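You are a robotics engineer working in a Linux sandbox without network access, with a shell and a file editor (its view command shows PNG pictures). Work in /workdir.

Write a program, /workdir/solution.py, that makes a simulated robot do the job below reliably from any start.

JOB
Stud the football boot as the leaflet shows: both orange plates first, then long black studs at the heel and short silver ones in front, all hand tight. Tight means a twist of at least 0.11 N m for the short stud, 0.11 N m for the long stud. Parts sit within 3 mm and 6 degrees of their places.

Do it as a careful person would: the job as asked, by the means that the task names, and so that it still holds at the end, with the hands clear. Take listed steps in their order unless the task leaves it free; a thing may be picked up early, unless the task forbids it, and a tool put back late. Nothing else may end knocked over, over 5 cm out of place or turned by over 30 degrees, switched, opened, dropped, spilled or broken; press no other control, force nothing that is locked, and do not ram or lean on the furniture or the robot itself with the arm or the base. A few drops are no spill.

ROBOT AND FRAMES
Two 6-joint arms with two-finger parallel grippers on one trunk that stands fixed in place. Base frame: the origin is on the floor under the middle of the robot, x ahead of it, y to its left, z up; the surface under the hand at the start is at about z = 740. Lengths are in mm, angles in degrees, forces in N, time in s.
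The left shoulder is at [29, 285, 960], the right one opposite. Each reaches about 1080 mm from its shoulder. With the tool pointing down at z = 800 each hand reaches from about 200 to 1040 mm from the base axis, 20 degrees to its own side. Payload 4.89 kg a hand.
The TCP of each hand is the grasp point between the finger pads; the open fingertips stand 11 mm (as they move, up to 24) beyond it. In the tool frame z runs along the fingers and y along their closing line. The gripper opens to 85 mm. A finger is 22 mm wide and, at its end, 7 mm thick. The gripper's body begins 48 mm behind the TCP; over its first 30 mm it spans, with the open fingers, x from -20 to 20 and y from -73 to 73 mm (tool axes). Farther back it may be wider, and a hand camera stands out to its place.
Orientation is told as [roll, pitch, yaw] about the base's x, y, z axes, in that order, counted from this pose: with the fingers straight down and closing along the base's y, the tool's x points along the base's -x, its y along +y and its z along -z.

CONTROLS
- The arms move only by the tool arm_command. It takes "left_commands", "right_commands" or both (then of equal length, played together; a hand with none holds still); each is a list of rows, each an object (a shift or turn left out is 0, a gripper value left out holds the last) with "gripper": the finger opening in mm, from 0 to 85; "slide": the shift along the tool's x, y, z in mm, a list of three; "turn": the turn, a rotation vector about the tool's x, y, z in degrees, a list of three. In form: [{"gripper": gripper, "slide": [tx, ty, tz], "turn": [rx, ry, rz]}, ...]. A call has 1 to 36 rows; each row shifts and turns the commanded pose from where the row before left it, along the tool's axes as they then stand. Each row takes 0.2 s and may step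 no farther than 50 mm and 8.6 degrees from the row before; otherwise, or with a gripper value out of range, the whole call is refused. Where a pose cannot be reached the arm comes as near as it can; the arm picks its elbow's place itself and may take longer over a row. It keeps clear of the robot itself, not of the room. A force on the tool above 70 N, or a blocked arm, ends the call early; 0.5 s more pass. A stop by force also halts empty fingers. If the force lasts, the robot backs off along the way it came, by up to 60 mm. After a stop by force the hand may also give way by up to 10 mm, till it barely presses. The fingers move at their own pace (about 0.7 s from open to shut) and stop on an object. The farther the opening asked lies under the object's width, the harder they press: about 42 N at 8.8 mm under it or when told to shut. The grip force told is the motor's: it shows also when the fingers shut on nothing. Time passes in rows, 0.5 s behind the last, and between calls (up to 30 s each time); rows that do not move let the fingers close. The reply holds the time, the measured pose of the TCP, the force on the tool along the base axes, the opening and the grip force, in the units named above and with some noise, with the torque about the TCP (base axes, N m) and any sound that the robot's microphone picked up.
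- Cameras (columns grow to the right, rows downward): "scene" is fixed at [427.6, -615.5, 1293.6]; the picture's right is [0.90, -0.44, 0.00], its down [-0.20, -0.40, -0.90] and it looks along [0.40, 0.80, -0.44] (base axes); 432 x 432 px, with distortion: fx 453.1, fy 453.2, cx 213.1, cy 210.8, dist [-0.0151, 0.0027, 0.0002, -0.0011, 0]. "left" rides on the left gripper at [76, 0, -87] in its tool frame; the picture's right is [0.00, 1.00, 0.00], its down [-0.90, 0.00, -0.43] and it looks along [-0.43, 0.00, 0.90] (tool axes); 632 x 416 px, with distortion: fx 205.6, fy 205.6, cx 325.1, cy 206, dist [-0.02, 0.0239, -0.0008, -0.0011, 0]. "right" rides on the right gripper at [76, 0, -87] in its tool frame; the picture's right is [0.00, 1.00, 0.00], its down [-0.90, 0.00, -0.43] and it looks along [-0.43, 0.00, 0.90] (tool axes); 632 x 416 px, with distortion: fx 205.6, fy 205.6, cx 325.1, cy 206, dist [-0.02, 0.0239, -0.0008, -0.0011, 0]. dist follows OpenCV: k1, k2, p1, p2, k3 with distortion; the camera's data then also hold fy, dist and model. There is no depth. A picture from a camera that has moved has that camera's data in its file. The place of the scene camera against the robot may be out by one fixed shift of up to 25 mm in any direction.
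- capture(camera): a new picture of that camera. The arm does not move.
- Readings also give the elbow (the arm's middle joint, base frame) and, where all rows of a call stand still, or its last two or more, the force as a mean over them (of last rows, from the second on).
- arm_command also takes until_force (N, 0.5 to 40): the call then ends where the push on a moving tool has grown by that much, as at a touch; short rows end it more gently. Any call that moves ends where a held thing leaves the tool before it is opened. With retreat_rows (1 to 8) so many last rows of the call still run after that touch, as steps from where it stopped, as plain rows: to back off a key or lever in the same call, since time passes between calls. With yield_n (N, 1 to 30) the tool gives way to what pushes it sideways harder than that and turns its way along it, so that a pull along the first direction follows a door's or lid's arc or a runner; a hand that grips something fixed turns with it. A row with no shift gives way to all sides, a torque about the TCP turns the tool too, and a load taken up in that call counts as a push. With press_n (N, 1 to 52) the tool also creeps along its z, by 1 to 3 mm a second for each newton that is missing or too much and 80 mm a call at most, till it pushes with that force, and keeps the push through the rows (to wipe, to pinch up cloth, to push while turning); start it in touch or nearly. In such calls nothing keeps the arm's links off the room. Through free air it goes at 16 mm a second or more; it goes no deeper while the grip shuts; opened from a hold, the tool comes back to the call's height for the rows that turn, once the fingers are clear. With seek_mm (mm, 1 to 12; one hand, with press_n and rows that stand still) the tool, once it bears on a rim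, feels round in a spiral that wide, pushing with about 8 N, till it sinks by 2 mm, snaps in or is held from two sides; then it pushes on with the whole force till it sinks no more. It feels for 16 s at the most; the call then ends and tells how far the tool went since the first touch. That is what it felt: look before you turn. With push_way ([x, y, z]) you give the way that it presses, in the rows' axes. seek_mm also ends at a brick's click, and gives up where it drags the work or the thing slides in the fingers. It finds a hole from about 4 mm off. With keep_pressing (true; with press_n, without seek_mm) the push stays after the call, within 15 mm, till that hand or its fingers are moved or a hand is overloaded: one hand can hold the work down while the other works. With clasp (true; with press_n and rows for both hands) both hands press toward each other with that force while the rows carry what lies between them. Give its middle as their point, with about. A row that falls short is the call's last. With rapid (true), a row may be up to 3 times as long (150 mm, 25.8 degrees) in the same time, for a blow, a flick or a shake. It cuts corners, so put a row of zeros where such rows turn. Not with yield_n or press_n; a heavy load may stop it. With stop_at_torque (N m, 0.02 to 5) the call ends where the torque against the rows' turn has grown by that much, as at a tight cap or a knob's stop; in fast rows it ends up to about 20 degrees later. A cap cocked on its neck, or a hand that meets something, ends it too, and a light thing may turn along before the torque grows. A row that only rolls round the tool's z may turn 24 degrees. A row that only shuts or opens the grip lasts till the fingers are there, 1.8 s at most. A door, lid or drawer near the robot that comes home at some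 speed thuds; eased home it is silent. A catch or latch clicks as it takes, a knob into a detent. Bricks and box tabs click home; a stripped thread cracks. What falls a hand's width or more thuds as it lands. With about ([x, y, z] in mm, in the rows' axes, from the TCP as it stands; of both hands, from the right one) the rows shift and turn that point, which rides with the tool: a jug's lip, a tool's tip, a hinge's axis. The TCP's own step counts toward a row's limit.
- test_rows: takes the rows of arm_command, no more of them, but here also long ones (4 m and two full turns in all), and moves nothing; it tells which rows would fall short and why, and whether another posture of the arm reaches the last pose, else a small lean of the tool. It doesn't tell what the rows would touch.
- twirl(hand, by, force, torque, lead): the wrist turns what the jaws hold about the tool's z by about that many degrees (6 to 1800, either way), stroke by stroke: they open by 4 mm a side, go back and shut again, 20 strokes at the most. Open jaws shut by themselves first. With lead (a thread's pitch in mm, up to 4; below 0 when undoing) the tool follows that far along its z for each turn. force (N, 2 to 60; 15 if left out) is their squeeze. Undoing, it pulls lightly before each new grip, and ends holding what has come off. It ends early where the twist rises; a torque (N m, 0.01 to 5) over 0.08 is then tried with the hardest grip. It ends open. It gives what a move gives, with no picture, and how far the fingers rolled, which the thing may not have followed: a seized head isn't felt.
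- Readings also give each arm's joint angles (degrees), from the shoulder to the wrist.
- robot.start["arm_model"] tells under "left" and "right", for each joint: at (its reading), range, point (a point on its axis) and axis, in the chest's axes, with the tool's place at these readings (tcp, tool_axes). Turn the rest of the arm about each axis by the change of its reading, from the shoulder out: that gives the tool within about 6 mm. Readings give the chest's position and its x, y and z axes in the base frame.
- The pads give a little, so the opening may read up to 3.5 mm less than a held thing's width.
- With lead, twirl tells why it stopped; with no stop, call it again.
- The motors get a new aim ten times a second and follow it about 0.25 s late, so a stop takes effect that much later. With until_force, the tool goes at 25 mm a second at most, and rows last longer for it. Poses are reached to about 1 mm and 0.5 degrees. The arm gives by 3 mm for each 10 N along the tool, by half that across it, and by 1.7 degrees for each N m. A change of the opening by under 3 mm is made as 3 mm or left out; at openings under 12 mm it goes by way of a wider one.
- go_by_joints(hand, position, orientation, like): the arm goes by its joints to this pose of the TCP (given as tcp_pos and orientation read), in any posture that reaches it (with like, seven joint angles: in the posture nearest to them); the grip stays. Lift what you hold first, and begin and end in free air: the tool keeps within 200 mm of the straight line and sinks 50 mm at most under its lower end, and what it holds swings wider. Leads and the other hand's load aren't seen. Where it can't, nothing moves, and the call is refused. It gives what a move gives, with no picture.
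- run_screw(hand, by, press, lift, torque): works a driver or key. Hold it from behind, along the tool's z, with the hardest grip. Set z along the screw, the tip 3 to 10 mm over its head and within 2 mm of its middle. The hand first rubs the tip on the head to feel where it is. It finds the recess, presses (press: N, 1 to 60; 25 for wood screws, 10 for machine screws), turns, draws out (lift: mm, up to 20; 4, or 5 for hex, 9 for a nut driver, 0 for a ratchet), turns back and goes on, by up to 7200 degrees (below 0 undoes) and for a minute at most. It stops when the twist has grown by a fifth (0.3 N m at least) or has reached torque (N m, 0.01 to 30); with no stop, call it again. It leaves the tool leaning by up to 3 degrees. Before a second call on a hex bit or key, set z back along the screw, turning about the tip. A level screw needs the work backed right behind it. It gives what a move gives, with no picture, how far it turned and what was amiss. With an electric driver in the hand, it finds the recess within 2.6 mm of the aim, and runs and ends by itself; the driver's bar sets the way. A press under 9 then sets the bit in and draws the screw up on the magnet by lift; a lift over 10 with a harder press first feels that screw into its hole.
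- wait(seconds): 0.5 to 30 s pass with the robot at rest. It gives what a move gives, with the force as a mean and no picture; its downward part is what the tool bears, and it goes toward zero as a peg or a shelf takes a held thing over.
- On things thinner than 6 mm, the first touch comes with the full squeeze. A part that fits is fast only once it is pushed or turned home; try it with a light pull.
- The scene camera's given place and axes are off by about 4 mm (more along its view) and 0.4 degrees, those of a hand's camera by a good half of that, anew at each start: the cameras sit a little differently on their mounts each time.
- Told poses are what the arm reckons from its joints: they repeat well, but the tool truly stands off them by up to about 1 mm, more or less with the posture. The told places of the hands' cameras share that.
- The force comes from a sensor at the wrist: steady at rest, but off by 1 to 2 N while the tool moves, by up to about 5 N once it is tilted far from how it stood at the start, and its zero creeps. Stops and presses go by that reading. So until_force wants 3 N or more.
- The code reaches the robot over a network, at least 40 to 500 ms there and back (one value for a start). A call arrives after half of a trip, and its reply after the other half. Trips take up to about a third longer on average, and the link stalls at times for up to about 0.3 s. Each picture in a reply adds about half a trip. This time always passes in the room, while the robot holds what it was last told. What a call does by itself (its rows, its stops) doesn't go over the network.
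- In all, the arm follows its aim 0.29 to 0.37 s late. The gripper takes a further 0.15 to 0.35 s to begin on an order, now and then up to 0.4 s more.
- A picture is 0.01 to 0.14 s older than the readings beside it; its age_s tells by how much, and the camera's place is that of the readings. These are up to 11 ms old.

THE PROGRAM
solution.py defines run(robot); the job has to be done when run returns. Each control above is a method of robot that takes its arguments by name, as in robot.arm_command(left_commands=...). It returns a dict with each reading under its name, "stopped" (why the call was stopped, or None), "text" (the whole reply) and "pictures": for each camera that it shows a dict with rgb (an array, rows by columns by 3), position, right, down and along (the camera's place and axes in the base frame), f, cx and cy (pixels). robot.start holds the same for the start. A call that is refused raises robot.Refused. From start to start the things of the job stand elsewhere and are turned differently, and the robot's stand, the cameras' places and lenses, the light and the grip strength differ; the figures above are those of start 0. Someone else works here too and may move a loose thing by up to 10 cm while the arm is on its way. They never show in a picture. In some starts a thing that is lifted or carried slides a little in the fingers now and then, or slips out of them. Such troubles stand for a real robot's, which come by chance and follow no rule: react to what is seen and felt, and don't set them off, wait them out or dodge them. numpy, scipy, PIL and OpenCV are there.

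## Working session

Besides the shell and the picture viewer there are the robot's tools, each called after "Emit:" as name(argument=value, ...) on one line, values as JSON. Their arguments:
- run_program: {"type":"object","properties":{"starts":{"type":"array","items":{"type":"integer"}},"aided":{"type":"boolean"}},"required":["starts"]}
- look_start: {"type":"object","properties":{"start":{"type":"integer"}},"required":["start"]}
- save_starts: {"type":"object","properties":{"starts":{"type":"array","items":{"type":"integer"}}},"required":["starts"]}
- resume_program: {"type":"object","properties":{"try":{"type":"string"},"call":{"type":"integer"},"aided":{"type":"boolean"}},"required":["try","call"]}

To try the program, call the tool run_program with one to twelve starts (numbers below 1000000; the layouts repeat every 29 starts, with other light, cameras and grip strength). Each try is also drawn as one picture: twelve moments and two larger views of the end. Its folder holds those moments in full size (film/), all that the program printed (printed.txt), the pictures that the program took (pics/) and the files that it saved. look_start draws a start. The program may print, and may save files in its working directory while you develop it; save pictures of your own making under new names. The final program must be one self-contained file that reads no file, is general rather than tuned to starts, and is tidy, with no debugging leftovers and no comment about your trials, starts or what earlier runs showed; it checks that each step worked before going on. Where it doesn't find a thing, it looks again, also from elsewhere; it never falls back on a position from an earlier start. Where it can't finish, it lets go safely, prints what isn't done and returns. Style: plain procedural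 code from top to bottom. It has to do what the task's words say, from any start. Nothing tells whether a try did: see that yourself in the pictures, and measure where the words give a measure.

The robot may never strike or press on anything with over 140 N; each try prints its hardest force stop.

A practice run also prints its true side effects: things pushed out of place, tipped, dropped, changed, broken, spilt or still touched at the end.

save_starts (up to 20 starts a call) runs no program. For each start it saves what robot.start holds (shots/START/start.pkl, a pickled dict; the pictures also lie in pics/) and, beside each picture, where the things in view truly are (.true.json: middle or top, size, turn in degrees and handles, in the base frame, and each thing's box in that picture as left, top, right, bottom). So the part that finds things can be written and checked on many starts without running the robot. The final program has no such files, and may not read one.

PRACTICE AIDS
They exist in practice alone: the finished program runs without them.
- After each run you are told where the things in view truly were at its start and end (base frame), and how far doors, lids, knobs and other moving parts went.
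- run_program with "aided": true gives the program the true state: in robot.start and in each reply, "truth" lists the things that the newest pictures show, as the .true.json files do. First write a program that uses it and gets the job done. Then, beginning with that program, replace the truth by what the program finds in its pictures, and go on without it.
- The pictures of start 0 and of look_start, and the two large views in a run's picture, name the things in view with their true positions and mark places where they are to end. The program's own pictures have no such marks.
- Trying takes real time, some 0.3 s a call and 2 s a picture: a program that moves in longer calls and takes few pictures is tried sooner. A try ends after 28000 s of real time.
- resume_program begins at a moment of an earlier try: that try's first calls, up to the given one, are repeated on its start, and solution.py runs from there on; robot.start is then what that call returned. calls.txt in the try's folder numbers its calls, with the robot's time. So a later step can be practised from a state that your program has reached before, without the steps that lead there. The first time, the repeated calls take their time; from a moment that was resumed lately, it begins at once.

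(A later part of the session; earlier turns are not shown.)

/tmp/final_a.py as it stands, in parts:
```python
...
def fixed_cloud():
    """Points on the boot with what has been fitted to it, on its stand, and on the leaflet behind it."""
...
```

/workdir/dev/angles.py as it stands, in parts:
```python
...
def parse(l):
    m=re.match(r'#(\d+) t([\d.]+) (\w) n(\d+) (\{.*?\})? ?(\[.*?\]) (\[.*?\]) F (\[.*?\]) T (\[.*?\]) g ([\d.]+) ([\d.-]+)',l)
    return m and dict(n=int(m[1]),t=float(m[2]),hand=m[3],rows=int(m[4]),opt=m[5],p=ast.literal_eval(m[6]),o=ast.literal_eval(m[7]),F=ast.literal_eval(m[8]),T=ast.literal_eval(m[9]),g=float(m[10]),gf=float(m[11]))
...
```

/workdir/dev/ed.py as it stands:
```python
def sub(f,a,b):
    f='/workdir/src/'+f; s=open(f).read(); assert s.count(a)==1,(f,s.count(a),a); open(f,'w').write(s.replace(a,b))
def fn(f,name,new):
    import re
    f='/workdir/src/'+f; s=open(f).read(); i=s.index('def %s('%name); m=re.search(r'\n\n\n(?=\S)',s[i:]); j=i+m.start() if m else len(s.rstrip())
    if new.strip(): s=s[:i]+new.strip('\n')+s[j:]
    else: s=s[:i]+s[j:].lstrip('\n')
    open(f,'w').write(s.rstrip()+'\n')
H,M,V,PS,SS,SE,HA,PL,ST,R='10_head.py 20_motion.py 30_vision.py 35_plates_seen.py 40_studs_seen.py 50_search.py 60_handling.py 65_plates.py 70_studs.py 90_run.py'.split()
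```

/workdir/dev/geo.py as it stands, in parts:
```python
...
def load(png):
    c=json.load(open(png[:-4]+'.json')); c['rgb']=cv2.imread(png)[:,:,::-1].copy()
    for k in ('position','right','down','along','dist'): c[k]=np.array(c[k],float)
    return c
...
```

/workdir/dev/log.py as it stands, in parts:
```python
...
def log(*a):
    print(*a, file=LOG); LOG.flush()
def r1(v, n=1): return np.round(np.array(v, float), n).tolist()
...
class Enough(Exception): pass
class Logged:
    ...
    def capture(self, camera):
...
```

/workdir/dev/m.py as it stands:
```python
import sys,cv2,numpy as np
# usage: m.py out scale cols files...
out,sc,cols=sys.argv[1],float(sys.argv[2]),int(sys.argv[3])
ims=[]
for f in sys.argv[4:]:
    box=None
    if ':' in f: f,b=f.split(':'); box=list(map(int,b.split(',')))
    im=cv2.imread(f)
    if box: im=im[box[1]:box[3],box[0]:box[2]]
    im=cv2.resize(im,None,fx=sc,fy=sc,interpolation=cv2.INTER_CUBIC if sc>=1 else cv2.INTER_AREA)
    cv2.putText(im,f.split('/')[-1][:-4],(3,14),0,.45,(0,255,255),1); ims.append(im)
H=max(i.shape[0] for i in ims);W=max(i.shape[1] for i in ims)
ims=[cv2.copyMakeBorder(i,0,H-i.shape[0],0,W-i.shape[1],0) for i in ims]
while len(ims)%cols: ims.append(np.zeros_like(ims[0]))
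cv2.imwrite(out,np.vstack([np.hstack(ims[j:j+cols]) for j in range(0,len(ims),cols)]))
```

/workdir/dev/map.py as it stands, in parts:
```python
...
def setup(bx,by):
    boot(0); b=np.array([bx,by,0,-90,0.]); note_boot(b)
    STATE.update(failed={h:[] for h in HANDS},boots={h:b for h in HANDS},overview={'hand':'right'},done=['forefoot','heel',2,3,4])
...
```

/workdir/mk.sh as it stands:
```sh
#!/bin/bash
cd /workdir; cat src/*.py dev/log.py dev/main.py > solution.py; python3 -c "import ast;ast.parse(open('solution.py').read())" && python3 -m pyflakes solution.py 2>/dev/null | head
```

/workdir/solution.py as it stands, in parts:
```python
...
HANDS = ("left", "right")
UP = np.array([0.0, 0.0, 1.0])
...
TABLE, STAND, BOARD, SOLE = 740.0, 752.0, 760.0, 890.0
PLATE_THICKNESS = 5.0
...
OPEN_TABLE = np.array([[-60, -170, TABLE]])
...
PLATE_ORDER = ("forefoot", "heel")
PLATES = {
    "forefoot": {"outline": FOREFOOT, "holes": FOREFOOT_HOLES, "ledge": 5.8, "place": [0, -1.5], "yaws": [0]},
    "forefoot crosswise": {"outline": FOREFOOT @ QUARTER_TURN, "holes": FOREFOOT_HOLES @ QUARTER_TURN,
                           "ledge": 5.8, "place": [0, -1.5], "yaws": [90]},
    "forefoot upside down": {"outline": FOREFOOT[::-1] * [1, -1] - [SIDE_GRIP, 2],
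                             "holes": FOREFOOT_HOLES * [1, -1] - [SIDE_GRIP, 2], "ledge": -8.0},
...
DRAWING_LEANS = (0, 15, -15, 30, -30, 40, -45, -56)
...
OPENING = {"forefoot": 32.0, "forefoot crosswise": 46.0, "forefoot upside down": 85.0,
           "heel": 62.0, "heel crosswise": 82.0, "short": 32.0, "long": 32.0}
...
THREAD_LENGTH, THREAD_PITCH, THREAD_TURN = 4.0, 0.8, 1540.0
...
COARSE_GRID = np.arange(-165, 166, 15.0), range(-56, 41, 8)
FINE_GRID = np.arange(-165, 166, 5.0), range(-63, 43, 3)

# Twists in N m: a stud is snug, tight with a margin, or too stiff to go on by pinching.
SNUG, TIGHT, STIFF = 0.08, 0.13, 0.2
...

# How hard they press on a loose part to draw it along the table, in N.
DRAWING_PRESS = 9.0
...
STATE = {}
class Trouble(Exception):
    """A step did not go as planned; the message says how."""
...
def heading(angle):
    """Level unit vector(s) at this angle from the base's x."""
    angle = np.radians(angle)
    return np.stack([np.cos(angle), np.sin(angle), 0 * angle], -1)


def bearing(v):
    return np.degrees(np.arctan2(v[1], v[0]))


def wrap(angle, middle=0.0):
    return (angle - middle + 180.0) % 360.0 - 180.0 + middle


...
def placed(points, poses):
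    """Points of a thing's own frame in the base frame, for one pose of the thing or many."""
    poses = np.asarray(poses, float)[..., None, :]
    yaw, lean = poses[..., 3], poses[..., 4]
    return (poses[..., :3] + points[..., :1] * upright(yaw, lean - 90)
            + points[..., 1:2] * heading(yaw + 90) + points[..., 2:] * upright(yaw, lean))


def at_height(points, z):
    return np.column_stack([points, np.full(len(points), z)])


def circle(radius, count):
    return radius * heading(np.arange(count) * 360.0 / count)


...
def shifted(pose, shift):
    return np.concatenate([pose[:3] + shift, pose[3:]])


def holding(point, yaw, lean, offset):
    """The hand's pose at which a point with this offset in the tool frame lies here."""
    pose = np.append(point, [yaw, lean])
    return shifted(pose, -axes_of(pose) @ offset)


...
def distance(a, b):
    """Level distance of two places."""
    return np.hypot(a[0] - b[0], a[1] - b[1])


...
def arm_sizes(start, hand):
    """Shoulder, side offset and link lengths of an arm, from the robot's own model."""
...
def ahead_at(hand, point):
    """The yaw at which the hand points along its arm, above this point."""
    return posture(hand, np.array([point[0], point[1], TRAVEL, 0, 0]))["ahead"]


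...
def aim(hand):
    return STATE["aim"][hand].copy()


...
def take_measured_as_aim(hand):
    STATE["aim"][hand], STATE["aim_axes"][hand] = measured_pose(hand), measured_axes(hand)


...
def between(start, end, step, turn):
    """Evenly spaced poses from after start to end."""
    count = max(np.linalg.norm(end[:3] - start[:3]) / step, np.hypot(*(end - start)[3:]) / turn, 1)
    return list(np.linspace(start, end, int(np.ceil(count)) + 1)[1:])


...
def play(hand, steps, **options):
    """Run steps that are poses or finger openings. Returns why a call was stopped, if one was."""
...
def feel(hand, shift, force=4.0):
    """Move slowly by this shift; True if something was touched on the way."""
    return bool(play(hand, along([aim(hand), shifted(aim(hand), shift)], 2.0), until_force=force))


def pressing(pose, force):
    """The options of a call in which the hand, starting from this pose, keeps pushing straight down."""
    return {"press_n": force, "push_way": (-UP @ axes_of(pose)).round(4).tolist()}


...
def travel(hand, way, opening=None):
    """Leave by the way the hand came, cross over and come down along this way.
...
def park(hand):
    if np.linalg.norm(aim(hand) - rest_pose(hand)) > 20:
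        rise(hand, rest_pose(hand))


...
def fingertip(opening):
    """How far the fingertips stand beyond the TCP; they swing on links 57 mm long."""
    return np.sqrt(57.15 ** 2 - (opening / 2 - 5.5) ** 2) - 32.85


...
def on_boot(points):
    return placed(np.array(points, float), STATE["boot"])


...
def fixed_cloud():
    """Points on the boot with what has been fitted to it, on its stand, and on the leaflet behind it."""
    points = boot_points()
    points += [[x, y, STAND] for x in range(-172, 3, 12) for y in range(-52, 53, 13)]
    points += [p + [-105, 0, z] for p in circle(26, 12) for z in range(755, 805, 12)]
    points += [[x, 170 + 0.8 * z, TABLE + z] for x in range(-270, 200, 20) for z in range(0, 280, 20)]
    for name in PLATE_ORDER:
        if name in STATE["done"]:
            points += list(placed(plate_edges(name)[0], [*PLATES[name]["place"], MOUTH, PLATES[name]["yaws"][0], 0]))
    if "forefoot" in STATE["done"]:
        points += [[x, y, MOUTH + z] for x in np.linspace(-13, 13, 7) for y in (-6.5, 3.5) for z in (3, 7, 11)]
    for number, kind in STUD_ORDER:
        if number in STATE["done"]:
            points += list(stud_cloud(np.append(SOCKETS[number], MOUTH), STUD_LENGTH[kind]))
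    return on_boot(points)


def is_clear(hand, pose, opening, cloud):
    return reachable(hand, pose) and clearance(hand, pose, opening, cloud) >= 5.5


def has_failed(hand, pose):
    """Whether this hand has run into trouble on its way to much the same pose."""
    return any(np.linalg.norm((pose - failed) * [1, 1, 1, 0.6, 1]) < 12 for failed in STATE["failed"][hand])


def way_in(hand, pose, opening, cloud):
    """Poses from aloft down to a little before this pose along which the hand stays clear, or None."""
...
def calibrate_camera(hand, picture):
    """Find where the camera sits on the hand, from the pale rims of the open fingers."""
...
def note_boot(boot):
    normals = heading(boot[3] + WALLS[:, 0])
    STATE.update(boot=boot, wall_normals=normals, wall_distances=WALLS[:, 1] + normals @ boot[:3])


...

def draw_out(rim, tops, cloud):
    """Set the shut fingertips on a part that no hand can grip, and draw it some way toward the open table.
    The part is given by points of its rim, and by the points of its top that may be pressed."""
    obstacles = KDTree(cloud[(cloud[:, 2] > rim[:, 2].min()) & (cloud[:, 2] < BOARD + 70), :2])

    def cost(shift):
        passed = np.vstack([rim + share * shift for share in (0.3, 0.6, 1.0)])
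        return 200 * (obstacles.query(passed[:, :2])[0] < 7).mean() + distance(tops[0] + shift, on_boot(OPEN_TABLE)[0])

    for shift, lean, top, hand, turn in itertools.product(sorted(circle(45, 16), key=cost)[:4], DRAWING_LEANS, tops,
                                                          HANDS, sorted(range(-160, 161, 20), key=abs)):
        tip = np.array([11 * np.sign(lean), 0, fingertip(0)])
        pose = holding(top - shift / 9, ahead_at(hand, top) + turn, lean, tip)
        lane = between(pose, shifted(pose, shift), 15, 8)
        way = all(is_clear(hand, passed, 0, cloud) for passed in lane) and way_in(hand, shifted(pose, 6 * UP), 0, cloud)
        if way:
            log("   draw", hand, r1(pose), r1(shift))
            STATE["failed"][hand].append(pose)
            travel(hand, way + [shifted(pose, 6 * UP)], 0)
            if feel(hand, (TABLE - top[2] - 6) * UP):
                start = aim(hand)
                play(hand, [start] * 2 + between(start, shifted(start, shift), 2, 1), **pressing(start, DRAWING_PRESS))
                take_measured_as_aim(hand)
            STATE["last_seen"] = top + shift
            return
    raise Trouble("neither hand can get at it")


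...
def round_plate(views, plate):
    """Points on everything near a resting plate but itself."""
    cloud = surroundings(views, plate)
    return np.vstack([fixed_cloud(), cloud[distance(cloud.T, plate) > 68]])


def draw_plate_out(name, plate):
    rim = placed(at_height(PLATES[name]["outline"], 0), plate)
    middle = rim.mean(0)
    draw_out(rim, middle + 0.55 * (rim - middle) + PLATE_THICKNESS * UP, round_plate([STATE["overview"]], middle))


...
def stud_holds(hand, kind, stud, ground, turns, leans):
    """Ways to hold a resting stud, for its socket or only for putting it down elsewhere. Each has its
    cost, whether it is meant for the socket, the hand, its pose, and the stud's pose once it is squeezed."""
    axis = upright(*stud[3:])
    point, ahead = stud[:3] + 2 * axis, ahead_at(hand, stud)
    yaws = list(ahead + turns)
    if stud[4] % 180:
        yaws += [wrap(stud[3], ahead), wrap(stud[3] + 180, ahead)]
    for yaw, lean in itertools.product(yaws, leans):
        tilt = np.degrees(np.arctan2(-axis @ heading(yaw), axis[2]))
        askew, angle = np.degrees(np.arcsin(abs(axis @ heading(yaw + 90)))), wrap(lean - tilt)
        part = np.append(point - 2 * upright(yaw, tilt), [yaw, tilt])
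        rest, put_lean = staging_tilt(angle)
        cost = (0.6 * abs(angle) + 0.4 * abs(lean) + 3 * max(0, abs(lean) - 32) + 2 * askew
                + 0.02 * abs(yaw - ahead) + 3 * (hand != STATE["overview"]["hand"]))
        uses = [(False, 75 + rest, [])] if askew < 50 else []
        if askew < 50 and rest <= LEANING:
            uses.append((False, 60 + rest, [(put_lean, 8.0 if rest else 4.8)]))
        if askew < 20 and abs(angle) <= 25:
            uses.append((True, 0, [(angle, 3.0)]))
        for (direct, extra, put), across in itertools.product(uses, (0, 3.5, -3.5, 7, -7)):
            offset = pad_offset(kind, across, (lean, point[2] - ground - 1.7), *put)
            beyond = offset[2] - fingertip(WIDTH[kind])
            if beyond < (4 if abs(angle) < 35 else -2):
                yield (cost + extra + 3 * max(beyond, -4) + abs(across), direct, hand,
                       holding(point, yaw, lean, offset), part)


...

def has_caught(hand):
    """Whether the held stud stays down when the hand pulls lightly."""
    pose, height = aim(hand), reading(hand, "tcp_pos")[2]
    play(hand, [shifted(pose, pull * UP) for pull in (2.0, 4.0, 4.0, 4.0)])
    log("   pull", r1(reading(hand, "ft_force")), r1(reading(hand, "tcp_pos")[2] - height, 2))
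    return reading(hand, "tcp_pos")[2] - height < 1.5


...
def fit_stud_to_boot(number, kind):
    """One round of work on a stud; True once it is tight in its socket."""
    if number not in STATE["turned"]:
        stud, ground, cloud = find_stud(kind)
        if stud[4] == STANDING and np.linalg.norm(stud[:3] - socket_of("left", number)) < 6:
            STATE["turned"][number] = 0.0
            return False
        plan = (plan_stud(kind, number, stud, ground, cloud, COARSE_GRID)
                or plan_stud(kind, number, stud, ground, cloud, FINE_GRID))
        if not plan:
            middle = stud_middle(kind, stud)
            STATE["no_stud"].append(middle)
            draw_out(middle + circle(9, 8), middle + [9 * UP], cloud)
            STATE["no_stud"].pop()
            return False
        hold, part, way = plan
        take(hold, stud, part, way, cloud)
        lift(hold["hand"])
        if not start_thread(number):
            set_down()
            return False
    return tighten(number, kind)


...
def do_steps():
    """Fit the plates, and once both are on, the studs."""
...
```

```bash
cd /workdir && time OMP_NUM_THREADS=1 timeout 570 python3 dev/map.py 836 -12;  OMP_NUM_THREADS=1 timeout 300 python3 dev/map.py 872 23
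```

```text
      -160 -120  -80  -40    0   40   80  120
  155   ##   ##   o#   ..   of   ##   ##   ##
  135   ##   ##   ##   .f   r#   ##   ##   ##
  105   ##   f#   .f   .f   .#   ##   ##   ##
   75   ##   oo   ..   ..   ..   r#   ##   ##
   45   f#   ..   ..   ..   ..   rf   ##   ##
   15   r#   OO   OO   ..   ..   ..   ##   ##
  -15   ##   OO   OO   oo   oo   ff   ##   ##
  -45   ##   ##   ##   #f   ##   ##   ##   ##
      -160 -120  -80  -40    0   40   80  120
  155   ##   o#   of   ..   ..   ff   ##   ##
  135   ##   f#   .f   ..   ..   ##   ##   ##
  105   f#   .#   ..   ..   .f   f#   ##   ##
   75   ..   ..   ..   ..   ..   r#   ##   ##
   45   r#   ..   ..   ..   ..   .f   ##   ##
   15   r#   OO   OO   ..   ..   ..   ##   ##
  -15   ##   OO   OO   oo   oo   ff   ##   ##
  -45   ##   ##   ##   #f   ##   ##   ##   ##
real	4m28.987s
user	8m30.579s
sys	0m4.172s
```

```bash
cd /workdir && P=runs/042_start179/pics; awk '$2>820 && $2<1330' runs/042_start179/calls.txt | grep capture | tr '\n' ';'; echo; ls $P | grep png | sort -n | awk -F_ '$1>400 && $1<640' | tr '\n' ' '
```

```text
397 853.5 s capture;402 863.1 s capture;406 873.0 s capture;411 888.0 s capture;424 909.4 s capture;429 920.3 s capture;432 926.8 s capture;444 976.1 s capture;447 980.8 s capture;452 990.0 s capture;455 996.6 s capture;467 1043.8 s capture;472 1054.4 s capture;475 1061.0 s capture;481 1082.9 s capture;491 1106.2 s capture;496 1119.5 s capture;500 1130.9 s capture;504 1140.0 s capture;507 1144.6 s capture;512 1155.9 s capture;516 1166.0 s capture;520 1180.5 s capture;525 1195.4 s capture;529 1206.3 s capture;533 1216.2 s capture;537 1227.4 s capture;540 1234.7 s capture;544 1242.5 s capture;547 1250.6 s capture;551 1259.9 s capture;555 1269.7 s capture;559 1283.6 s capture;563 1294.8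 s capture;568 1310.3 s capture;572 1322.9 s capture;
450_right.png 455_right.png 459_right.png 465_right.png 478_right.png 483_right.png 486_right.png 499_right.png 502_right.png 508_right.png 511_right.png 524_right.png 529_right.png 532_right.png 538_left.png 549_right.png 554_right.png 558_right.png 562_right.png 565_right.png 570_right.png 575_right.png 579_right.png 584_right.png 588_right.png 592_right.png 597_right.png 600_right.png 604_right.png 607_right.png 611_right.png 615_right.png 619_right.png 624_right.png 629_right.png 633_right.png 637_right.png 
```

```bash
cd /workdir && P=runs/042_start179/pics; python3 dev/m.py v/a.png 0.75 3 $(for n in 478 483 486 499 502 508 511 524 529 532; do echo $P/${n}_right.png; done) $P/538_left.png $P/554_right.png
```

```text
(no output)
```

View /workdir/v/a.png

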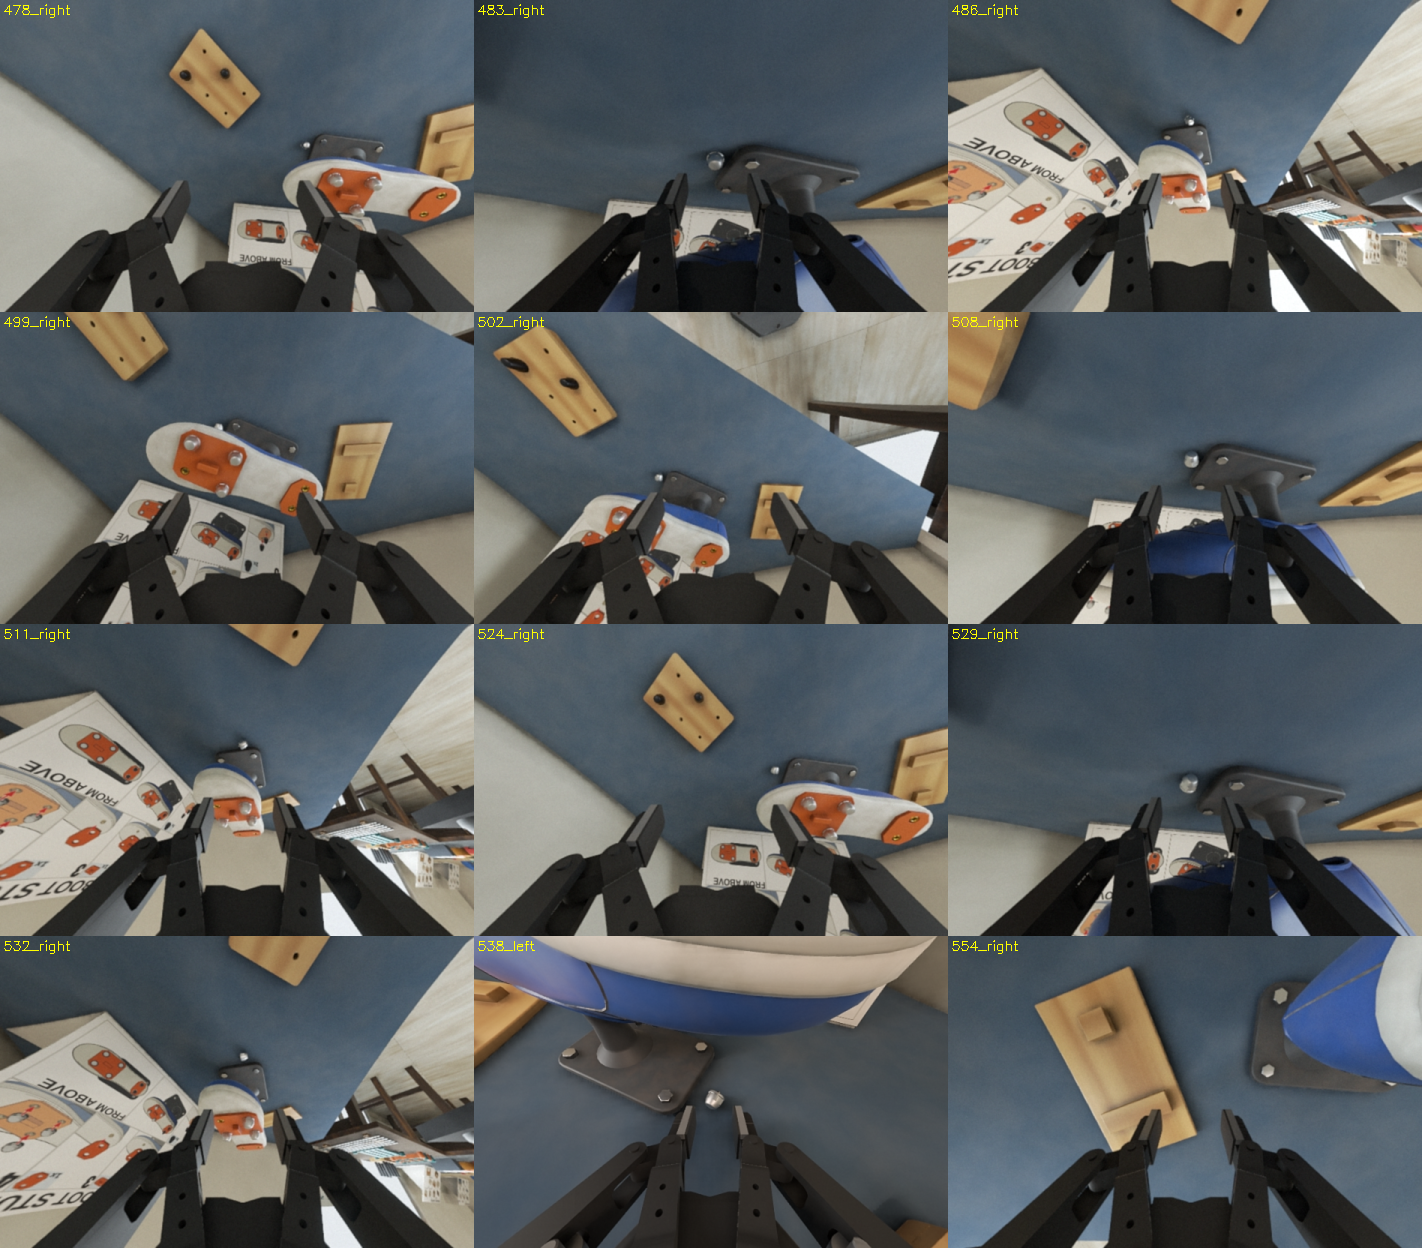

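```bash
cd /workdir && python3 - <<'E'
exec(open('dev/ed.py').read())
fn(HA,'draw_out','')
fn(PL,'draw_plate_out','''def draw_out(name, plate):
    """Press the shut fingertips on a plate that no hand can grip, and draw it some way toward the open table."""
    rim = placed(at_height(PLATES[name]["outline"], 0), plate)
    middle, cloud = rim.mean(0), round_plate([STATE["overview"]], rim.mean(0))
    tops = middle + 0.55 * (rim - middle) + PLATE_THICKNESS * UP
    obstacles = KDTree(cloud[(cloud[:, 2] > middle[2]) & (cloud[:, 2] < BOARD + 70), :2])

    def cost(shift):
        passed = np.vstack([rim + share * shift for share in (0.3, 0.6, 1.0)])
        return 200 * (obstacles.query(passed[:, :2])[0] < 7).mean() + distance(middle + shift, on_boot(OPEN_TABLE)[0])

    for shift, lean, top, hand, turn in itertools.product(sorted(circle(45, 16), key=cost)[:4], DRAWING_LEANS, tops,
                                                          HANDS, sorted(range(-160, 161, 20), key=abs)):
        tip = np.array([11 * np.sign(lean), 0, fingertip(0)])
        pose = holding(top - shift / 9, ahead_at(hand, top) + turn, lean, tip)
        way = lane_is_clear(hand, pose, shift, 0, cloud) and way_in(hand, shifted(pose, 6 * UP), 0, cloud)
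        if way:
            log("   draw", hand, r1(pose), r1(shift))
            STATE["failed"][hand].append(pose)
            travel(hand, way + [shifted(pose, 6 * UP)], 0)
            if feel(hand, (TABLE - top[2] - 6) * UP):
                start = aim(hand)
                play(hand, [start] * 2 + between(start, shifted(start, shift), 2, 1), **pressing(start, DRAWING_PRESS))
                take_measured_as_aim(hand)
            STATE["last_seen"] = middle + shift
            return
    raise Trouble("neither hand can get at it")''')
s=open('src/'+PL).read().replace('draw_plate_out(','draw_out('); open('src/'+PL,'w').write(s)
sub(M,'''def has_failed(hand, pose):''','''def lane_is_clear(hand, pose, shift, opening, cloud):
    return all(is_clear(hand, shifted(pose, share * shift), opening, cloud) for share in (0, 1, 1 / 3, 2 / 3))


def has_failed(hand, pose):''')
sub(M,'''    points += [[x, 170 + 0.8 * z, TABLE + z] for x in range(-270, 200, 20) for z in range(0, 280, 20)]
''','''    points += [[x, 170 + 0.8 * z, TABLE + z] for x in range(-270, 200, 20) for z in range(20, 280, 20)]
    points += [[x, 170 + 0.8 * z, TABLE + z] for x in range(-270, 200, 7) for z in (1, 7, 14)]
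''')
sub(ST,'''            if beyond < (4 if abs(angle) < 35 else -2):''','''            if beyond < (4 if abs(angle) < 35 else -2 - abs(lean) * askew / 350):''')
sub(ST,'''def has_caught(hand):''','''def handiness(point, cloud):
    """In how many ways a hand could get at a stud that lay here."""
    tip = np.array([0, 0, fingertip(OPENING["short"])])
    return sum(is_clear(hand, holding(point, ahead_at(hand, point) + turn, lean, tip), OPENING["short"], cloud)
               for hand, turn, lean in itertools.product(HANDS, range(-165, 166, 30), (-50, -25, 0, 20, 40)))


def raking_shifts(point, ground, cloud):
    """The shifts that would take a stud past everything on the ground to a handier place, the best first."""
    kerbs = KDTree(cloud[(cloud[:, 2] > ground) & (cloud[:, 2] < ground + 22), :2])
    shifts = [shift for shift in circle(45, 16)
              if kerbs.query((point + np.outer([0.25, 0.5, 0.75, 1], shift))[:, :2])[0].min() > 8]
    gains = np.array([handiness(point + shift, cloud) + handiness(point + 2 * shift, cloud) / 4 for shift in shifts])
    return [shifts[k] for k in np.argsort(-gains) if gains[k] > handiness(point, cloud)]


def rake_out(middle, ground, cloud):
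    """Put a finger down beside a stud that no hand can grip, and sweep it to a handier place."""
    point = np.append(middle[:2], ground + 10)
    for shift, lean, skew, (opening, face), side, hand in itertools.product(
            raking_shifts(point, ground, cloud), sorted(range(-60, 41, 5), key=abs), (0, 15, -15, 30, -30),
            RAKES, (1, -1), HANDS):
        yaw, sine = wrap(bearing(shift) - 90 * side + skew, ahead_at(hand, point)), np.sin(np.radians(lean))
        tip = point + 9 * sine * heading(yaw) - 16 * side * heading(yaw + 90) + (11 * abs(sine) - 8) * UP
        pose = holding(tip, yaw, lean, np.array([0, side * face, fingertip(opening)]))
        way = lane_is_clear(hand, pose, shift, opening, cloud) and way_in(hand, pose, opening, cloud)
        way_out = way and way_in(hand, shifted(pose, shift), opening, cloud)
        if way_out:
            log("   rake", hand, r1(pose), r1(shift), opening, face, skew)
            STATE["failed"][hand].append(pose)
            travel(hand, way, opening)
            if not feel(hand, pose[:3] - aim(hand)[:3]) or np.linalg.norm(aim(hand) - pose) < 7:
                if not feel(hand, shift, 8.0):
                    STATE["way_out"][hand] = way_out[::-1]
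            STATE["last_seen"] = point + shift
            return
    raise Trouble("neither hand can get at it")


def has_caught(hand):''')
sub(ST,"draw_out(middle + circle(9, 8), middle + [9 * UP], cloud)","rake_out(middle, ground, cloud)")
sub(H,"range(-63, 43, 3)","range(-60, 43, 3)")
sub(H,'''# Twists in N m''','''# The fingers as a rake: their opening, and how far from their middle the face lies that pushes.
RAKES = ((40.0, -20.0), (85.0, -42.5), (0.0, 10.0), (85.0, 52.0))

# Twists in N m''')
sub(H,"# How hard they press on a loose part to draw","# How hard they press on a plate to draw")
E
cat > mkh.sh <<'E'
#!/bin/bash
# resume build without a saved state: mkh.sh bx by "done list" "last seen" stop_after
cd /workdir; cat src/*.py dev/log.py > solution.py
cat >> solution.py <<P
def run(robot):
    import pickle, base64, zlib
    arms = pickle.loads(base64.b64decode("$(python3 -c "
import pickle,base64
s=pickle.load(open('shots/0/start.pkl','rb')); print(base64.b64encode(pickle.dumps({k:s[k] for k in ('arm_model','chest position')})).decode())")"))
    STATE.update(robot=Logged(robot), reply=robot.start, aim={}, aim_axes={}, mount={}, boots={}, hold=None,
                 way_out={hand: [] for hand in HANDS}, done=$3, turned={}, studs=[], no_stud=[], failed={hand: [] for hand in HANDS},
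                 arms={hand: arm_sizes(arms, hand) for hand in HANDS})
    STATE["turned"] = {n: THREAD_TURN for n in STATE["done"] if n not in PLATE_ORDER}
    b = np.array([$1, $2, 0, -90, 0.]); note_boot(b); STATE["boots"] = {h: b for h in HANDS}
    for hand in HANDS: take_measured_as_aim(hand)
    for hand in HANDS:
        park(hand); play(hand, [85.0]); calibrate_camera(hand, STATE["robot"].capture(camera=hand)["pictures"][hand])
    global persist, LIMIT
    LIMIT = STATE["reply"]["t"] + ${5:-700}
    _persist = persist
    def persist(what, step, *a):
        if a and a[0] in STATE["done"]: STATE["done"].remove(a[0]); return True
        if len(STATE["done"]) >= ${4:-99}: raise Enough()
        return _persist(what, step, *a)
    try:
        do_steps()
        for hand in HANDS: park(hand)
    except Enough:
        print("dev limit")
    log("END")
P
python3 -c "import ast;ast.parse(open('solution.py').read())"
E
chmod +x mkh.sh; ./mkh.sh 836 -12.5 "['forefoot','heel',2,3,4]" 6; sed -n 420,426p runs/042_start179/calls.txt
```

```text
420 904.1 s arm_command
421 906.2 s arm_command
422 908.0 s arm_command
423 909.2 s arm_command
424 909.4 s capture
425 913.3 s arm_command
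426 914.9 s arm_command
```

Emit:
resume_program(try="042_start179", call=424)

```text
start 179: the program ran to its end; ended at 1617 s after 274 calls; force stops 0; side effects: fb stud1 is still touched; picture: runs/043_start179/film.png
truly, at the start (base frame, mm): forefoot plate middle [737.0, 297.0, 768.0], turned -67.0 degrees; heel plate middle [831.0, 338.0, 762.0], turned -67.0 degrees; short stud middle [722.0, -188.0, 765.0], turned -127.0 degrees; short stud middle [663.0, -268.0, 765.0], turned -127.0 degrees; short stud middle [896.0, -131.0, 750.0], turned -5.0 degrees; short stud middle [736.0, -260.0, 765.0], turned -127.0 degrees; long stud middle [692.0, -228.0, 768.0], turned -127.0 degrees; long stud middle [706.0, -300.0, 768.0], turned -127.0 degrees; stud holder middle [714.0, -244.0, 750.0], turned -127.0 degrees; plate rest middle [778.0, 315.0, 750.0], turned -67.0 degrees
truly, at the end (base frame, mm): forefoot plate middle [836.0, -13.0, 898.0], turned -90.0 degrees; heel plate middle [839.0, 132.0, 893.0], turned -90.0 degrees; short stud middle [811.0, -41.0, 900.0], turned -167.0 degrees; short stud middle [855.0, -41.0, 932.0], turned 25.0 degrees; short stud middle [810.0, 17.0, 900.0], turned -106.0 degrees; short stud middle [864.0, 17.0, 900.0], turned -161.0 degrees; long stud middle [692.0, -228.0, 768.0], turned -127.0 degrees; long stud middle [706.0, -300.0, 768.0], turned -127.0 degrees; boot leaflet middle [1116.0, 35.0, 873.0], turned -90.0 degrees; stud holder middle [714.0, -244.0, 750.0], turned -127.0 degrees; plate rest middle [781.0, 307.0, 750.0], turned -65.0 degrees
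The short stud for socket 6: neither hand can get at it.
The short stud for socket 6: no picture shows a loose short stud.
dev limit
```

```bash
cd /workdir && grep -v "^#.* n[0-9]*  \[" runs/043_start179/log.txt | grep -v capture | cut -c1-260 | head -120
```

```text
   spots [(45, 'l', [693.0, -228.0, 768.0]), (42, 'l', [707.0, -299.0, 768.0]), (35, 's', [814.0, -26.0, 750.0]), (33, 'l', [804.0, -13.0, 750.0]), (28, 'l', [753.0, 234.0, 768.0]), (24, 's', [765.0, 225.0, 768.0])]
#12 t932.7 r n4 {'until_force': 12.0} [785.3, -35.2, 801.9] [0.0, -30.1, 18.6] F [0.0, -0.2, -1.0] T [0.08, -0.09, 0.03] g 50.5 0.1 
   stud short [813.6, -25.6, 750.0] [818.8, -26.8, 743.6, 18.0, 27.0] [(27, 39.1), (149, 33.9), (98, 33.4), (114, 31.1), (180, 29.9), (0, 27.7), (114, 21.5), (98, 19.6), (27, 19.6), (149, 17.5), (0, 14.4), (180, 14.0)] 2
TROUBLE The short stud for socket 6 neither hand can get at it
   spots [(46, 'l', [694.0, -228.0, 768.0]), (42, 'l', [707.0, -298.0, 768.0]), (38, 'l', [826.0, -15.0, 750.0]), (36, 's', [814.0, -26.0, 750.0]), (29, 'l', [801.0, -13.0, 750.0]), (27, 'l', [753.0, 234.0, 768.0]), (22, 's', [694.0, -310.0, 768.0])]
#25 t986.8 r n2 {'until_force': 12.0} [694.2, -311.3, 828.8] [-0.3, 0.2, -2.0] F [-0.3, -0.1, 0.3] T [0.01, -0.03, 0.02] g 50.5 0.2 
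#29 t996.7 r n2 {'until_force': 12.0} [694.3, -311.0, 828.1] [0.0, 0.2, 102.9] F [-0.4, -0.3, 0.5] T [0.05, -0.02, 0.02] g 50.5 0.0 
   stud short [693.5, -310.5, 768.0] [704.4, -300.9, 766.6, 0.0, 0.0] [(114, 12.5), (98, 11.7), (27, 9.7), (149, 8.7), (180, 7.7), (0, 6.9), (0, 29.6), (180, 27.1), (114, 26.3), (149, 25.9), (27, 24.6), (98, 22.9)] 2
   spots []
   spots [(23, 's', [819.0, 114.0, 898.0]), (49, 'l', [710.0, -299.0, 768.0]), (43, 'l', [696.0, -228.0, 768.0]), (25, 's', [691.0, -319.0, 750.0]), (24, 's', [675.0, -225.0, 768.0])]
   stud short [819.5, 114.1, 898.0] [818.9, 125.0, 899.1, 102.0, 98.0] [(98, 15.1), (114, 12.7), (27, 10.6), (0, 10.0), (149, 9.2), (180, 7.7)] 2
#47 t1041.0 r n5 {'until_force': 12.0} [691.1, -319.2, 810.9] [0.1, -0.2, -2.9] F [0.3, 0.2, 0.0] T [-0.02, 0.06, 0.01] g 50.5 0.1 
#51 t1052.2 r n5 {'until_force': 12.0} [690.9, -319.1, 810.5] [0.0, 0.2, 102.0] F [-0.2, -0.6, 0.2] T [0.08, -0.01, 0.02] g 50.5 0.1 
   stud short [691.1, -319.3, 750.0] [706.2, -303.0, 765.6, 0.0, 0.0] [(114, 13.7), (149, 6.7), (98, 6.5), (180, 5.6), (27, 5.5), (0, 4.7), (0, 26.4), (27, 25.9), (114, 25.1), (98, 24.1), (149, 22.5), (180, 21.0)] 2
#55 t1064.3 r n2 {'until_force': 12.0} [675.2, -225.3, 828.4] [0.1, -0.1, 5.5] F [-0.2, -0.1, 0.3] T [0.0, -0.01, 0.0] g 50.5 0.1 
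#59 t1074.1 r n2 {'until_force': 12.0} [674.8, -225.5, 828.5] [0.0, 0.3, 110.5] F [0.1, -0.5, 0.0] T [0.08, 0.04, 0.02] g 50.5 0.1 
   stud short [675.4, -225.0, 768.0] [687.9, -230.9, 783.1, 321.0, 149.0] [(98, 9.4), (114, 9.2), (27, 7.4), (149, 5.4), (0, 5.3), (180, 4.5), (149, 23.3), (27, 23.1), (114, 21.8), (98, 19.9), (180, 18.2), (0, 12.6)] 2
   spots [(50, 'l', [708.0, -297.0, 768.0]), (49, 'l', [695.0, -225.0, 768.0])]
   spots [(27, 's', [817.0, -27.0, 898.0]), (47, 'l', [706.0, -302.0, 768.0]), (45, 'l', [691.0, -231.0, 768.0]), (35, 'l', [799.0, -13.0, 750.0]), (34, 's', [813.0, -24.0, 750.0]), (22, 's', [691.0, -315.0, 768.0]), (21, 'l', [833.0, -13.0, 750.0])]
   stud short [816.5, -27.0, 898.0] [810.6, -39.8, 894.8, 0.0, 0.0] [(0, 43.5), (149, 39.1), (114, 35.6), (27, 34.9), (180, 34.4), (98, 32.6)] 2
   spots [(30, 'l', [758.0, 242.0, 768.0])]
   spots [(22, 's', [793.0, 143.0, 898.0]), (37, 'l', [690.0, -222.0, 768.0]), (36, 's', [814.0, -31.0, 750.0]), (28, 'l', [704.0, -294.0, 768.0]), (24, 'l', [801.0, -13.0, 750.0])]
   stud short [792.5, 142.5, 898.0] [806.2, 133.6, 912.4, 9.0, 98.0] [(98, 10.5), (114, 8.2), (27, 5.6), (149, 5.6), (180, 2.2), (0, 2.0)] 2
   spots [(49, 'l', [698.0, -228.0, 768.0]), (22, 's', [539.0, -92.0, 750.0]), (21, 'l', [884.0, -7.0, 750.0])]
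#97 t1164.1 r n5 {'until_force': 12.0} [537.7, -93.0, 810.2] [-0.2, 0.0, 21.1] F [-0.3, 0.1, 0.5] T [-0.01, -0.04, 0.01] g 50.5 0.1 
#101 t1175.4 r n5 {'until_force': 12.0} [538.3, -92.8, 809.9] [0.2, 0.0, 125.9] F [0.0, -0.3, 0.1] T [0.04, 0.02, 0.01] g 50.5 0.1 
   stud short [538.6, -92.3, 750.0] [530.4, -98.5, 743.8, 180.0, 98.0] [(98, 4.3), (114, 3.3), (27, 0.3), (0, -1.2), (149, -2.2), (180, -4.2), (149, -4.2), (98, -5.9), (27, -6.2), (114, -6.9), (0, -7.0), (180, -7.7)] 2
   spots [(53, 'l', [710.0, -297.0, 768.0]), (50, 'l', [697.0, -226.0, 768.0]), (32, 's', [683.0, -214.0, 768.0])]
#111 t1203.7 r n2 {'until_force': 12.0} [682.5, -214.4, 828.2] [0.0, 0.1, 6.6] F [-0.5, -0.3, 0.5] T [0.04, -0.06, 0.03] g 50.5 0.0 
#115 t1213.5 r n2 {'until_force': 12.0} [683.0, -214.5, 828.1] [0.1, -0.1, 111.5] F [0.0, -0.1, 0.5] T [0.0, 0.02, 0.01] g 50.5 0.1 
   stud short [683.0, -214.5, 768.0] [693.3, -229.1, 766.2, 261.0, 149.0] [(114, 9.1), (98, 8.5), (27, 6.6), (149, 5.3), (0, 3.9), (180, 3.7), (149, 30.9), (98, 29.2), (114, 27.9), (27, 26.2), (0, 22.5), (180, 17.9)] 2
   spots [(29, 's', [810.0, -22.0, 898.0]), (47, 'l', [695.0, -231.0, 768.0]), (42, 'l', [708.0, -302.0, 768.0]), (36, 's', [811.0, -23.0, 750.0]), (33, 'l', [523.0, -303.0, 750.0]), (32, 'l', [799.0, -11.0, 750.0]), (28, 'l', [756.0, 227.0, 768.0]), (25, 's',
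#124 t1234.2 r n3 {'until_force': 12.0} [750.9, 213.7, 826.0] [0.1, 14.8, -176.2] F [0.1, -0.4, -0.2] T [0.06, 0.02, 0.03] g 50.5 0.1 
#128 t1245.6 r n3 {'until_force': 12.0} [741.4, 197.6, 819.9] [0.3, -30.1, 33.9] F [0.1, -0.5, -0.7] T [0.11, -0.03, 0.04] g 50.5 0.0 
   stud short [767.0, 214.6, 768.0] [760.1, 256.0, 750.4, 108.0, 98.0] [(98, 16.4), (27, 15.4), (149, 14.7), (114, 14.2), (180, 13.8), (0, 11.3), (114, 7.9), (98, 4.6), (149, 2.4), (0, 2.1), (27, 2.0), (180, -2.9)] 2
   spots [(47, 'l', [709.0, -300.0, 768.0]), (42, 'l', [695.0, -228.0, 768.0]), (28, 'l', [523.0, -250.0, 750.0]), (21, 's', [683.0, -214.0, 768.0])]
   spots [(27, 's', [806.0, 137.0, 898.0]), (52, 'l', [698.0, -223.0, 768.0]), (38, 'l', [711.0, -294.0, 768.0]), (23, 'l', [842.0, 306.0, 768.0])]
   stud short [806.0, 136.5, 898.0] [814.9, 132.1, 896.5, 81.0, 114.0] [(114, 24.1), (27, 22.4), (98, 20.5), (149, 19.2), (0, 18.0), (180, 14.1)] 2
   spots [(51, 'l', [696.0, -222.0, 768.0]), (42, 'l', [710.0, -291.0, 768.0]), (22, 'l', [518.0, 41.0, 750.0])]
   spots [(42, 'l', [695.0, -222.0, 768.0]), (30, 'l', [709.0, -292.0, 768.0]), (25, 'l', [526.0, 12.0, 750.0]), (24, 'l', [525.0, 346.0, 750.0]), (23, 'l', [753.0, 241.0, 768.0])]
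   spots [(33, 's', [811.0, -32.0, 750.0]), (23, 'l', [802.0, -11.0, 750.0])]
   spots []
   spots [(22, 's', [799.0, 208.0, 898.0]), (22, 's', [825.0, 324.0, 768.0]), (21, 's', [679.0, 314.0, 750.0])]
   stud short [798.5, 208.5, 898.0] [798.4, 193.5, 896.9, 294.0, 98.0] [(98, 3.7), (114, 1.9), (27, 1.2), (0, -1.0), (149, -1.0), (180, -1.7)] 2
#173 t1358.6 l n2 {'until_force': 12.0} [825.5, 323.1, 828.0] [0.0, 0.0, 2.8] F [0.0, 0.4, 1.1] T [-0.07, -0.01, -0.01] g 49.9 0.1 
#177 t1368.6 l n2 {'until_force': 12.0} [825.8, 323.2, 827.8] [0.1, -0.1, 107.7] F [0.4, 0.5, 0.9] T [-0.09, 0.06, 0.0] g 49.9 0.0 
   stud short [825.5, 324.0, 768.0] [845.5, 332.6, 761.6, 24.0, 114.0] [(114, 15.6), (98, 12.4), (27, 9.9), (0, 8.3), (149, 7.6), (180, 6.6), (98, 15.0), (114, 11.8), (27, 7.7), (149, 6.7), (0, 5.2), (180, 4.5)] 2
#181 t1380.0 l n5 {'until_force': 12.0} [678.9, 314.0, 809.5] [0.1, 0.0, 152.7] F [0.5, 0.1, 1.0] T [-0.04, 0.06, 0.02] g 49.9 0.0 
#185 t1392.5 l n5 {'until_force': 12.0} [694.4, 314.5, 808.3] [0.0, 15.0, 2.6] F [-0.2, 0.2, 0.5] T [-0.05, -0.06, 0.01] g 49.9 0.1 
   stud short [678.9, 314.3, 750.0] [675.6, 316.9, 749.7, 114.0, 114.0] [(114, 15.8), (98, 15.6), (27, 12.5), (149, 11.4), (0, 11.0), (180, 8.6), (98, 7.4), (114, 6.7), (27, 3.8), (149, 1.3), (0, 0.5), (180, 0.3)] 2
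   spots [(25, 's', [763.0, 238.0, 768.0]), (23, 's', [782.0, 247.0, 768.0])]
#194 t1416.3 l n2 {'until_force': 12.0} [762.8, 238.0, 826.9] [-0.2, -0.1, -3.7] F [0.0, 0.3, 1.1] T [-0.05, 0.01, 0.02] g 49.9 0.1 
#198 t1426.1 l n2 {'until_force': 12.0} [762.2, 237.9, 826.7] [0.1, 0.1, 100.9] F [0.1, 0.4, 0.6] T [-0.09, 0.03, 0.01] g 49.9 0.1 
   stud short [762.5, 238.5, 768.0] [755.1, 246.6, 758.7, 117.0, 114.0] [(114, 17.1), (98, 16.9), (149, 16.2), (180, 11.5), (27, 11.1), (0, 8.7), (114, 14.4), (98, 12.9), (27, 10.2), (149, 10.2), (180, 8.7), (0, 7.2)] 2
#202 t1438.0 l n2 {'until_force': 12.0} [781.9, 247.1, 826.9] [-0.1, 0.2, -3.1] F [-0.3, 0.5, 0.4] T [-0.1, -0.02, 0.02] g 49.9 0.0 
#206 t1447.9 l n2 {'until_force': 12.0} [781.8, 247.4, 827.3] [0.0, 0.1, 101.8] F [0.3, 0.8, 0.7] T [-0.14, 0.04, 0.01] g 49.9 0.2 
   stud short [782.0, 247.5, 768.0] [760.6, 249.9, 758.0, 120.0, 114.0] [(114, 17.4), (98, 17.0), (149, 14.1), (27, 12.9), (180, 11.0), (0, 9.8), (114, 8.2), (98, 6.8), (27, 4.9), (149, 4.4), (0, 4.3), (180, 2.5)] 2
   spots [(25, 'l', [773.0, 274.0, 768.0]), (25, 'l', [855.0, 333.0, 768.0]), (24, 'l', [889.0, 149.0, 750.0]), (24, 's', [532.0, 541.0, 750.0])]
#217 t1481.5 l n5 {'until_force': 12.0} [532.2, 540.3, 809.7] [0.0, 0.0, -179.9] F [-0.5, 0.5, 0.6] T [-0.09, -0.05, 0.02] g 49.9 0.1 
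#221 t1494.0 l n5 {'until_force': 12.0} [545.2, 547.7, 808.7] [-0.1, 15.1, 30.4] F [-0.8, 0.7, 0.2] T [-0.09, -0.12, 0.05] g 49.9 0.0 
   stud short [532.5, 540.7, 750.0] [522.2, 537.5, 760.5, 180.0, 98.0] [(98, 6.6), (114, 5.3), (149, 4.5), (27, 2.5), (180, 2.4), (0, -1.8), (114, 0.4), (98, -1.2), (149, -2.2), (27, -2.8), (0, -3.9), (180, -5.4)] 2
   spots [(27, 'l', [519.0, 478.0, 750.0]), (21, 's', [778.0, 250.0, 768.0])]
   spots [(32, 's', [807.0, -0.0, 898.0]), (31, 's', [863.0, -0.0, 898.0]), (28, 's', [834.0, 210.0, 898.0]), (23, 'l', [866.0, 342.0, 768.0]), (21, 'l', [527.0, 498.0, 750.0])]
   stud short [807.5, -0.1, 898.0] [809.7, 17.4, 895.6, 0.0, 0.0] [(0, 37.4), (149, 34.6), (180, 31.5), (27, 30.6), (98, 29.0), (114, 28.7)] 2
   stud short [863.0, -0.1, 898.0] [862.4, 17.4, 897.1, 0.0, 0.0] [(0, 37.7), (149, 35.4), (27, 34.5), (180, 32.4), (98, 31.8), (114, 30.1)] 2
   stud short [834.5, 210.0, 898.0] [836.1, 223.5, 917.1, 180.0, 149.0] [(149, -0.9), (98, -1.3), (27, -1.4), (114, -1.9), (0, -2.1), (180, -2.8)] 2
TROUBLE The short stud for socket 6 no picture shows a loose short stud
   spots [(45, 'l', [694.0, -228.0, 768.0]), (42, 'l', [707.0, -299.0, 768.0]), (39, 's', [807.0, -29.0, 750.0]), (26, 'l', [752.0, 232.0, 768.0]), (24, 'l', [796.0, -13.0, 750.0]), (22, 's', [767.0, 225.0, 768.0])]
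#258 t1582.1 r n5 {'until_force': 12.0} [778.2, -37.4, 802.0] [0.1, -30.1, 18.6] F [0.6, -0.3, -0.7] T [0.06, 0.03, 0.04] g 50.5 0.2 
   stud short [807.3, -28.7, 750.0] [811.0, -29.5, 745.5, 18.0, 27.0] [(27, 37.3), (149, 35.5), (114, 34.8), (0, 32.1), (180, 32.0), (98, 31.9), (98, 16.6), (114, 14.7), (27, 12.8), (149, 12.8), (0, 10.8), (180, 5.8)] 2
   plan 56.8 True right [794.1, -35.2, 767.3, 18.0, 40.0] [811.5, -29.5, 744.7, 18.0, 27.0] [0.4, 0.0, 29.1] 187.4
#266 t1602.8 r n3 {'until_force': 12.0} [776.9, -40.2, 788.5] [0.0, -40.0, 18.0] F [0.4, -0.4, -0.7] T [0.09, -0.04, 0.07] g 32.5 0.0 
   refit short [0.5, 0.2, 0.0, 0.0, 0.0] 36.3 False
#269 t1607.1 r n9 {'until_force': 4.0} [793.8, -35.1, 768.4] [0.0, -40.0, 18.0] F [0.8, -1.0, -0.8] T [0.05, -0.04, 0.02] g 31.9 0.1 STOP stopped in row 9 (right hand): the force on the tool changed by as much as was asked; the commanded pose now lies on the r
END
```

```bash
cd /workdir && python3 - <<'E'
exec(open('dev/ed.py').read())
fn(ST,'rake_out','''def raking_poses(point, shift, height):
    """Poses in which a finger stands ready to push a stud by this shift, this high above the stud's middle.
    Each comes with its hand and the fingers' opening."""
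    for skew, lean, (opening, face), side, hand in itertools.product(
            (0, 15, -15, 30, -30, 45, -45), sorted(range(-60, 41, 5), key=abs), RAKES, (1, -1), HANDS):
        yaw, sine = wrap(bearing(shift) - 90 * side + skew, ahead_at(hand, point)), np.sin(np.radians(lean))
        tip = point + 9 * sine * heading(yaw) - 16 * side * heading(yaw + 90) + (11 * abs(sine) + height) * UP
        yield hand, holding(tip, yaw, lean, np.array([0, side * face, fingertip(opening)])), opening


def rake_out(middle, ground, cloud):
    """Put a finger down beside a stud that no hand can grip, and sweep it to a handier place.
    The finger goes close over the ground, or else just high enough to pass over the stand's foot."""
    point = np.append(middle[:2], ground + 10)
    for height, shift in itertools.product((-8, 3.5), raking_shifts(point, ground, cloud)):
        for hand, pose, opening in raking_poses(point, shift, height):
            way = lane_is_clear(hand, pose, shift, opening, cloud) and way_in(hand, pose, opening, cloud)
            way_out = way and way_in(hand, shifted(pose, shift), opening, cloud)
            if way_out:
                log("   rake", hand, r1(pose), r1(shift), opening, height)
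                STATE["failed"][hand].append(pose)
                travel(hand, way, opening)
                feel(hand, pose[:3] - aim(hand)[:3])
                if np.linalg.norm(aim(hand) - pose) < 7 and not feel(hand, shift, 8.0):
                    STATE["way_out"][hand] = way_out[::-1]
                STATE["last_seen"] = point + shift
                return
    raise Trouble("neither hand can get at it")''')
E
./mk.sh; cat > /tmp/d3.py <<'E'
__name__='x'
exec(open('/workdir/dev/map.py').read())
import time
class Found(Exception): pass
def travel(*a): raise Found()
log=print
for bx,by,p in ((836,-12.5,(816,-27.5)),(836,-12.5,(883,-17)),(836,199.5,(985,115)),(836,199.5,(1000,125))):
    setup(bx,by); cloud=fixed_cloud(); t=time.time()
    p=np.array([*p,750.])
    print(p, handiness(p,cloud), r1(raking_shifts(p,TABLE,cloud),0))
    try: rake_out(p,TABLE,cloud)
    except Found: pass
    except Trouble as e: print(e)
    print(time.time()-t)
E
OMP_NUM_THREADS=1 python3 /tmp/d3.py
```

```text
[816.  -27.5 750. ] 0 [[-42.0, -17.0, 0.0], [-32.0, -32.0, 0.0], [-45.0, 0.0, 0.0], [-17.0, -42.0, 0.0], [-0.0, -45.0, 0.0], [17.0, -42.0, 0.0], [32.0, -32.0, 0.0], [42.0, -17.0, 0.0]]
   rake left [767.1, 19.8, 757.3, 45.0, 40.0] [-0.0, -45.0, 0.0] 85.0 -8
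13.197288274765015
[883. -17. 750.] 0 [[32.0, -32.0, 0.0], [-42.0, -17.0, 0.0], [17.0, -42.0, 0.0], [-32.0, -32.0, 0.0], [-17.0, -42.0, 0.0], [-0.0, -45.0, 0.0], [42.0, -17.0, 0.0], [45.0, 0.0, 0.0], [-45.0, 0.0, 0.0]]
   rake right [951.0, -18.4, 757.2, -90.0, -55.0] [-31.8, -31.8, 0.0] 85.0 -8
9.962238311767578
[985. 115. 750.] 1 [[-32.0, -32.0, 0.0], [-17.0, -42.0, 0.0], [-42.0, -17.0, 0.0], [-0.0, -45.0, 0.0], [-45.0, 0.0, 0.0], [-17.0, 42.0, 0.0], [-42.0, 17.0, 0.0]]
   rake right [959.1, 125.9, 766.8, -135.0, -45.0] [-0.0, -45.0, 0.0] 0.0 -8
4.2137627601623535
[1000.  125.  750.] 0 [[-32.0, -32.0, 0.0], [-42.0, -17.0, 0.0], [-17.0, -42.0, 0.0], [-32.0, 32.0, 0.0], [-17.0, 42.0, 0.0], [-45.0, 0.0, 0.0], [-42.0, 17.0, 0.0]]
   rake left [992.7, 150.3, 779.6, -172.5, -15.0] [-17.2, -41.6, 0.0] 0.0 3.5
6.055424451828003
```

```bash
cd /workdir && ./mkh.sh 836 -12.5 "['forefoot','heel',2,3,4]" 6 600
```

```text
(no output)
```

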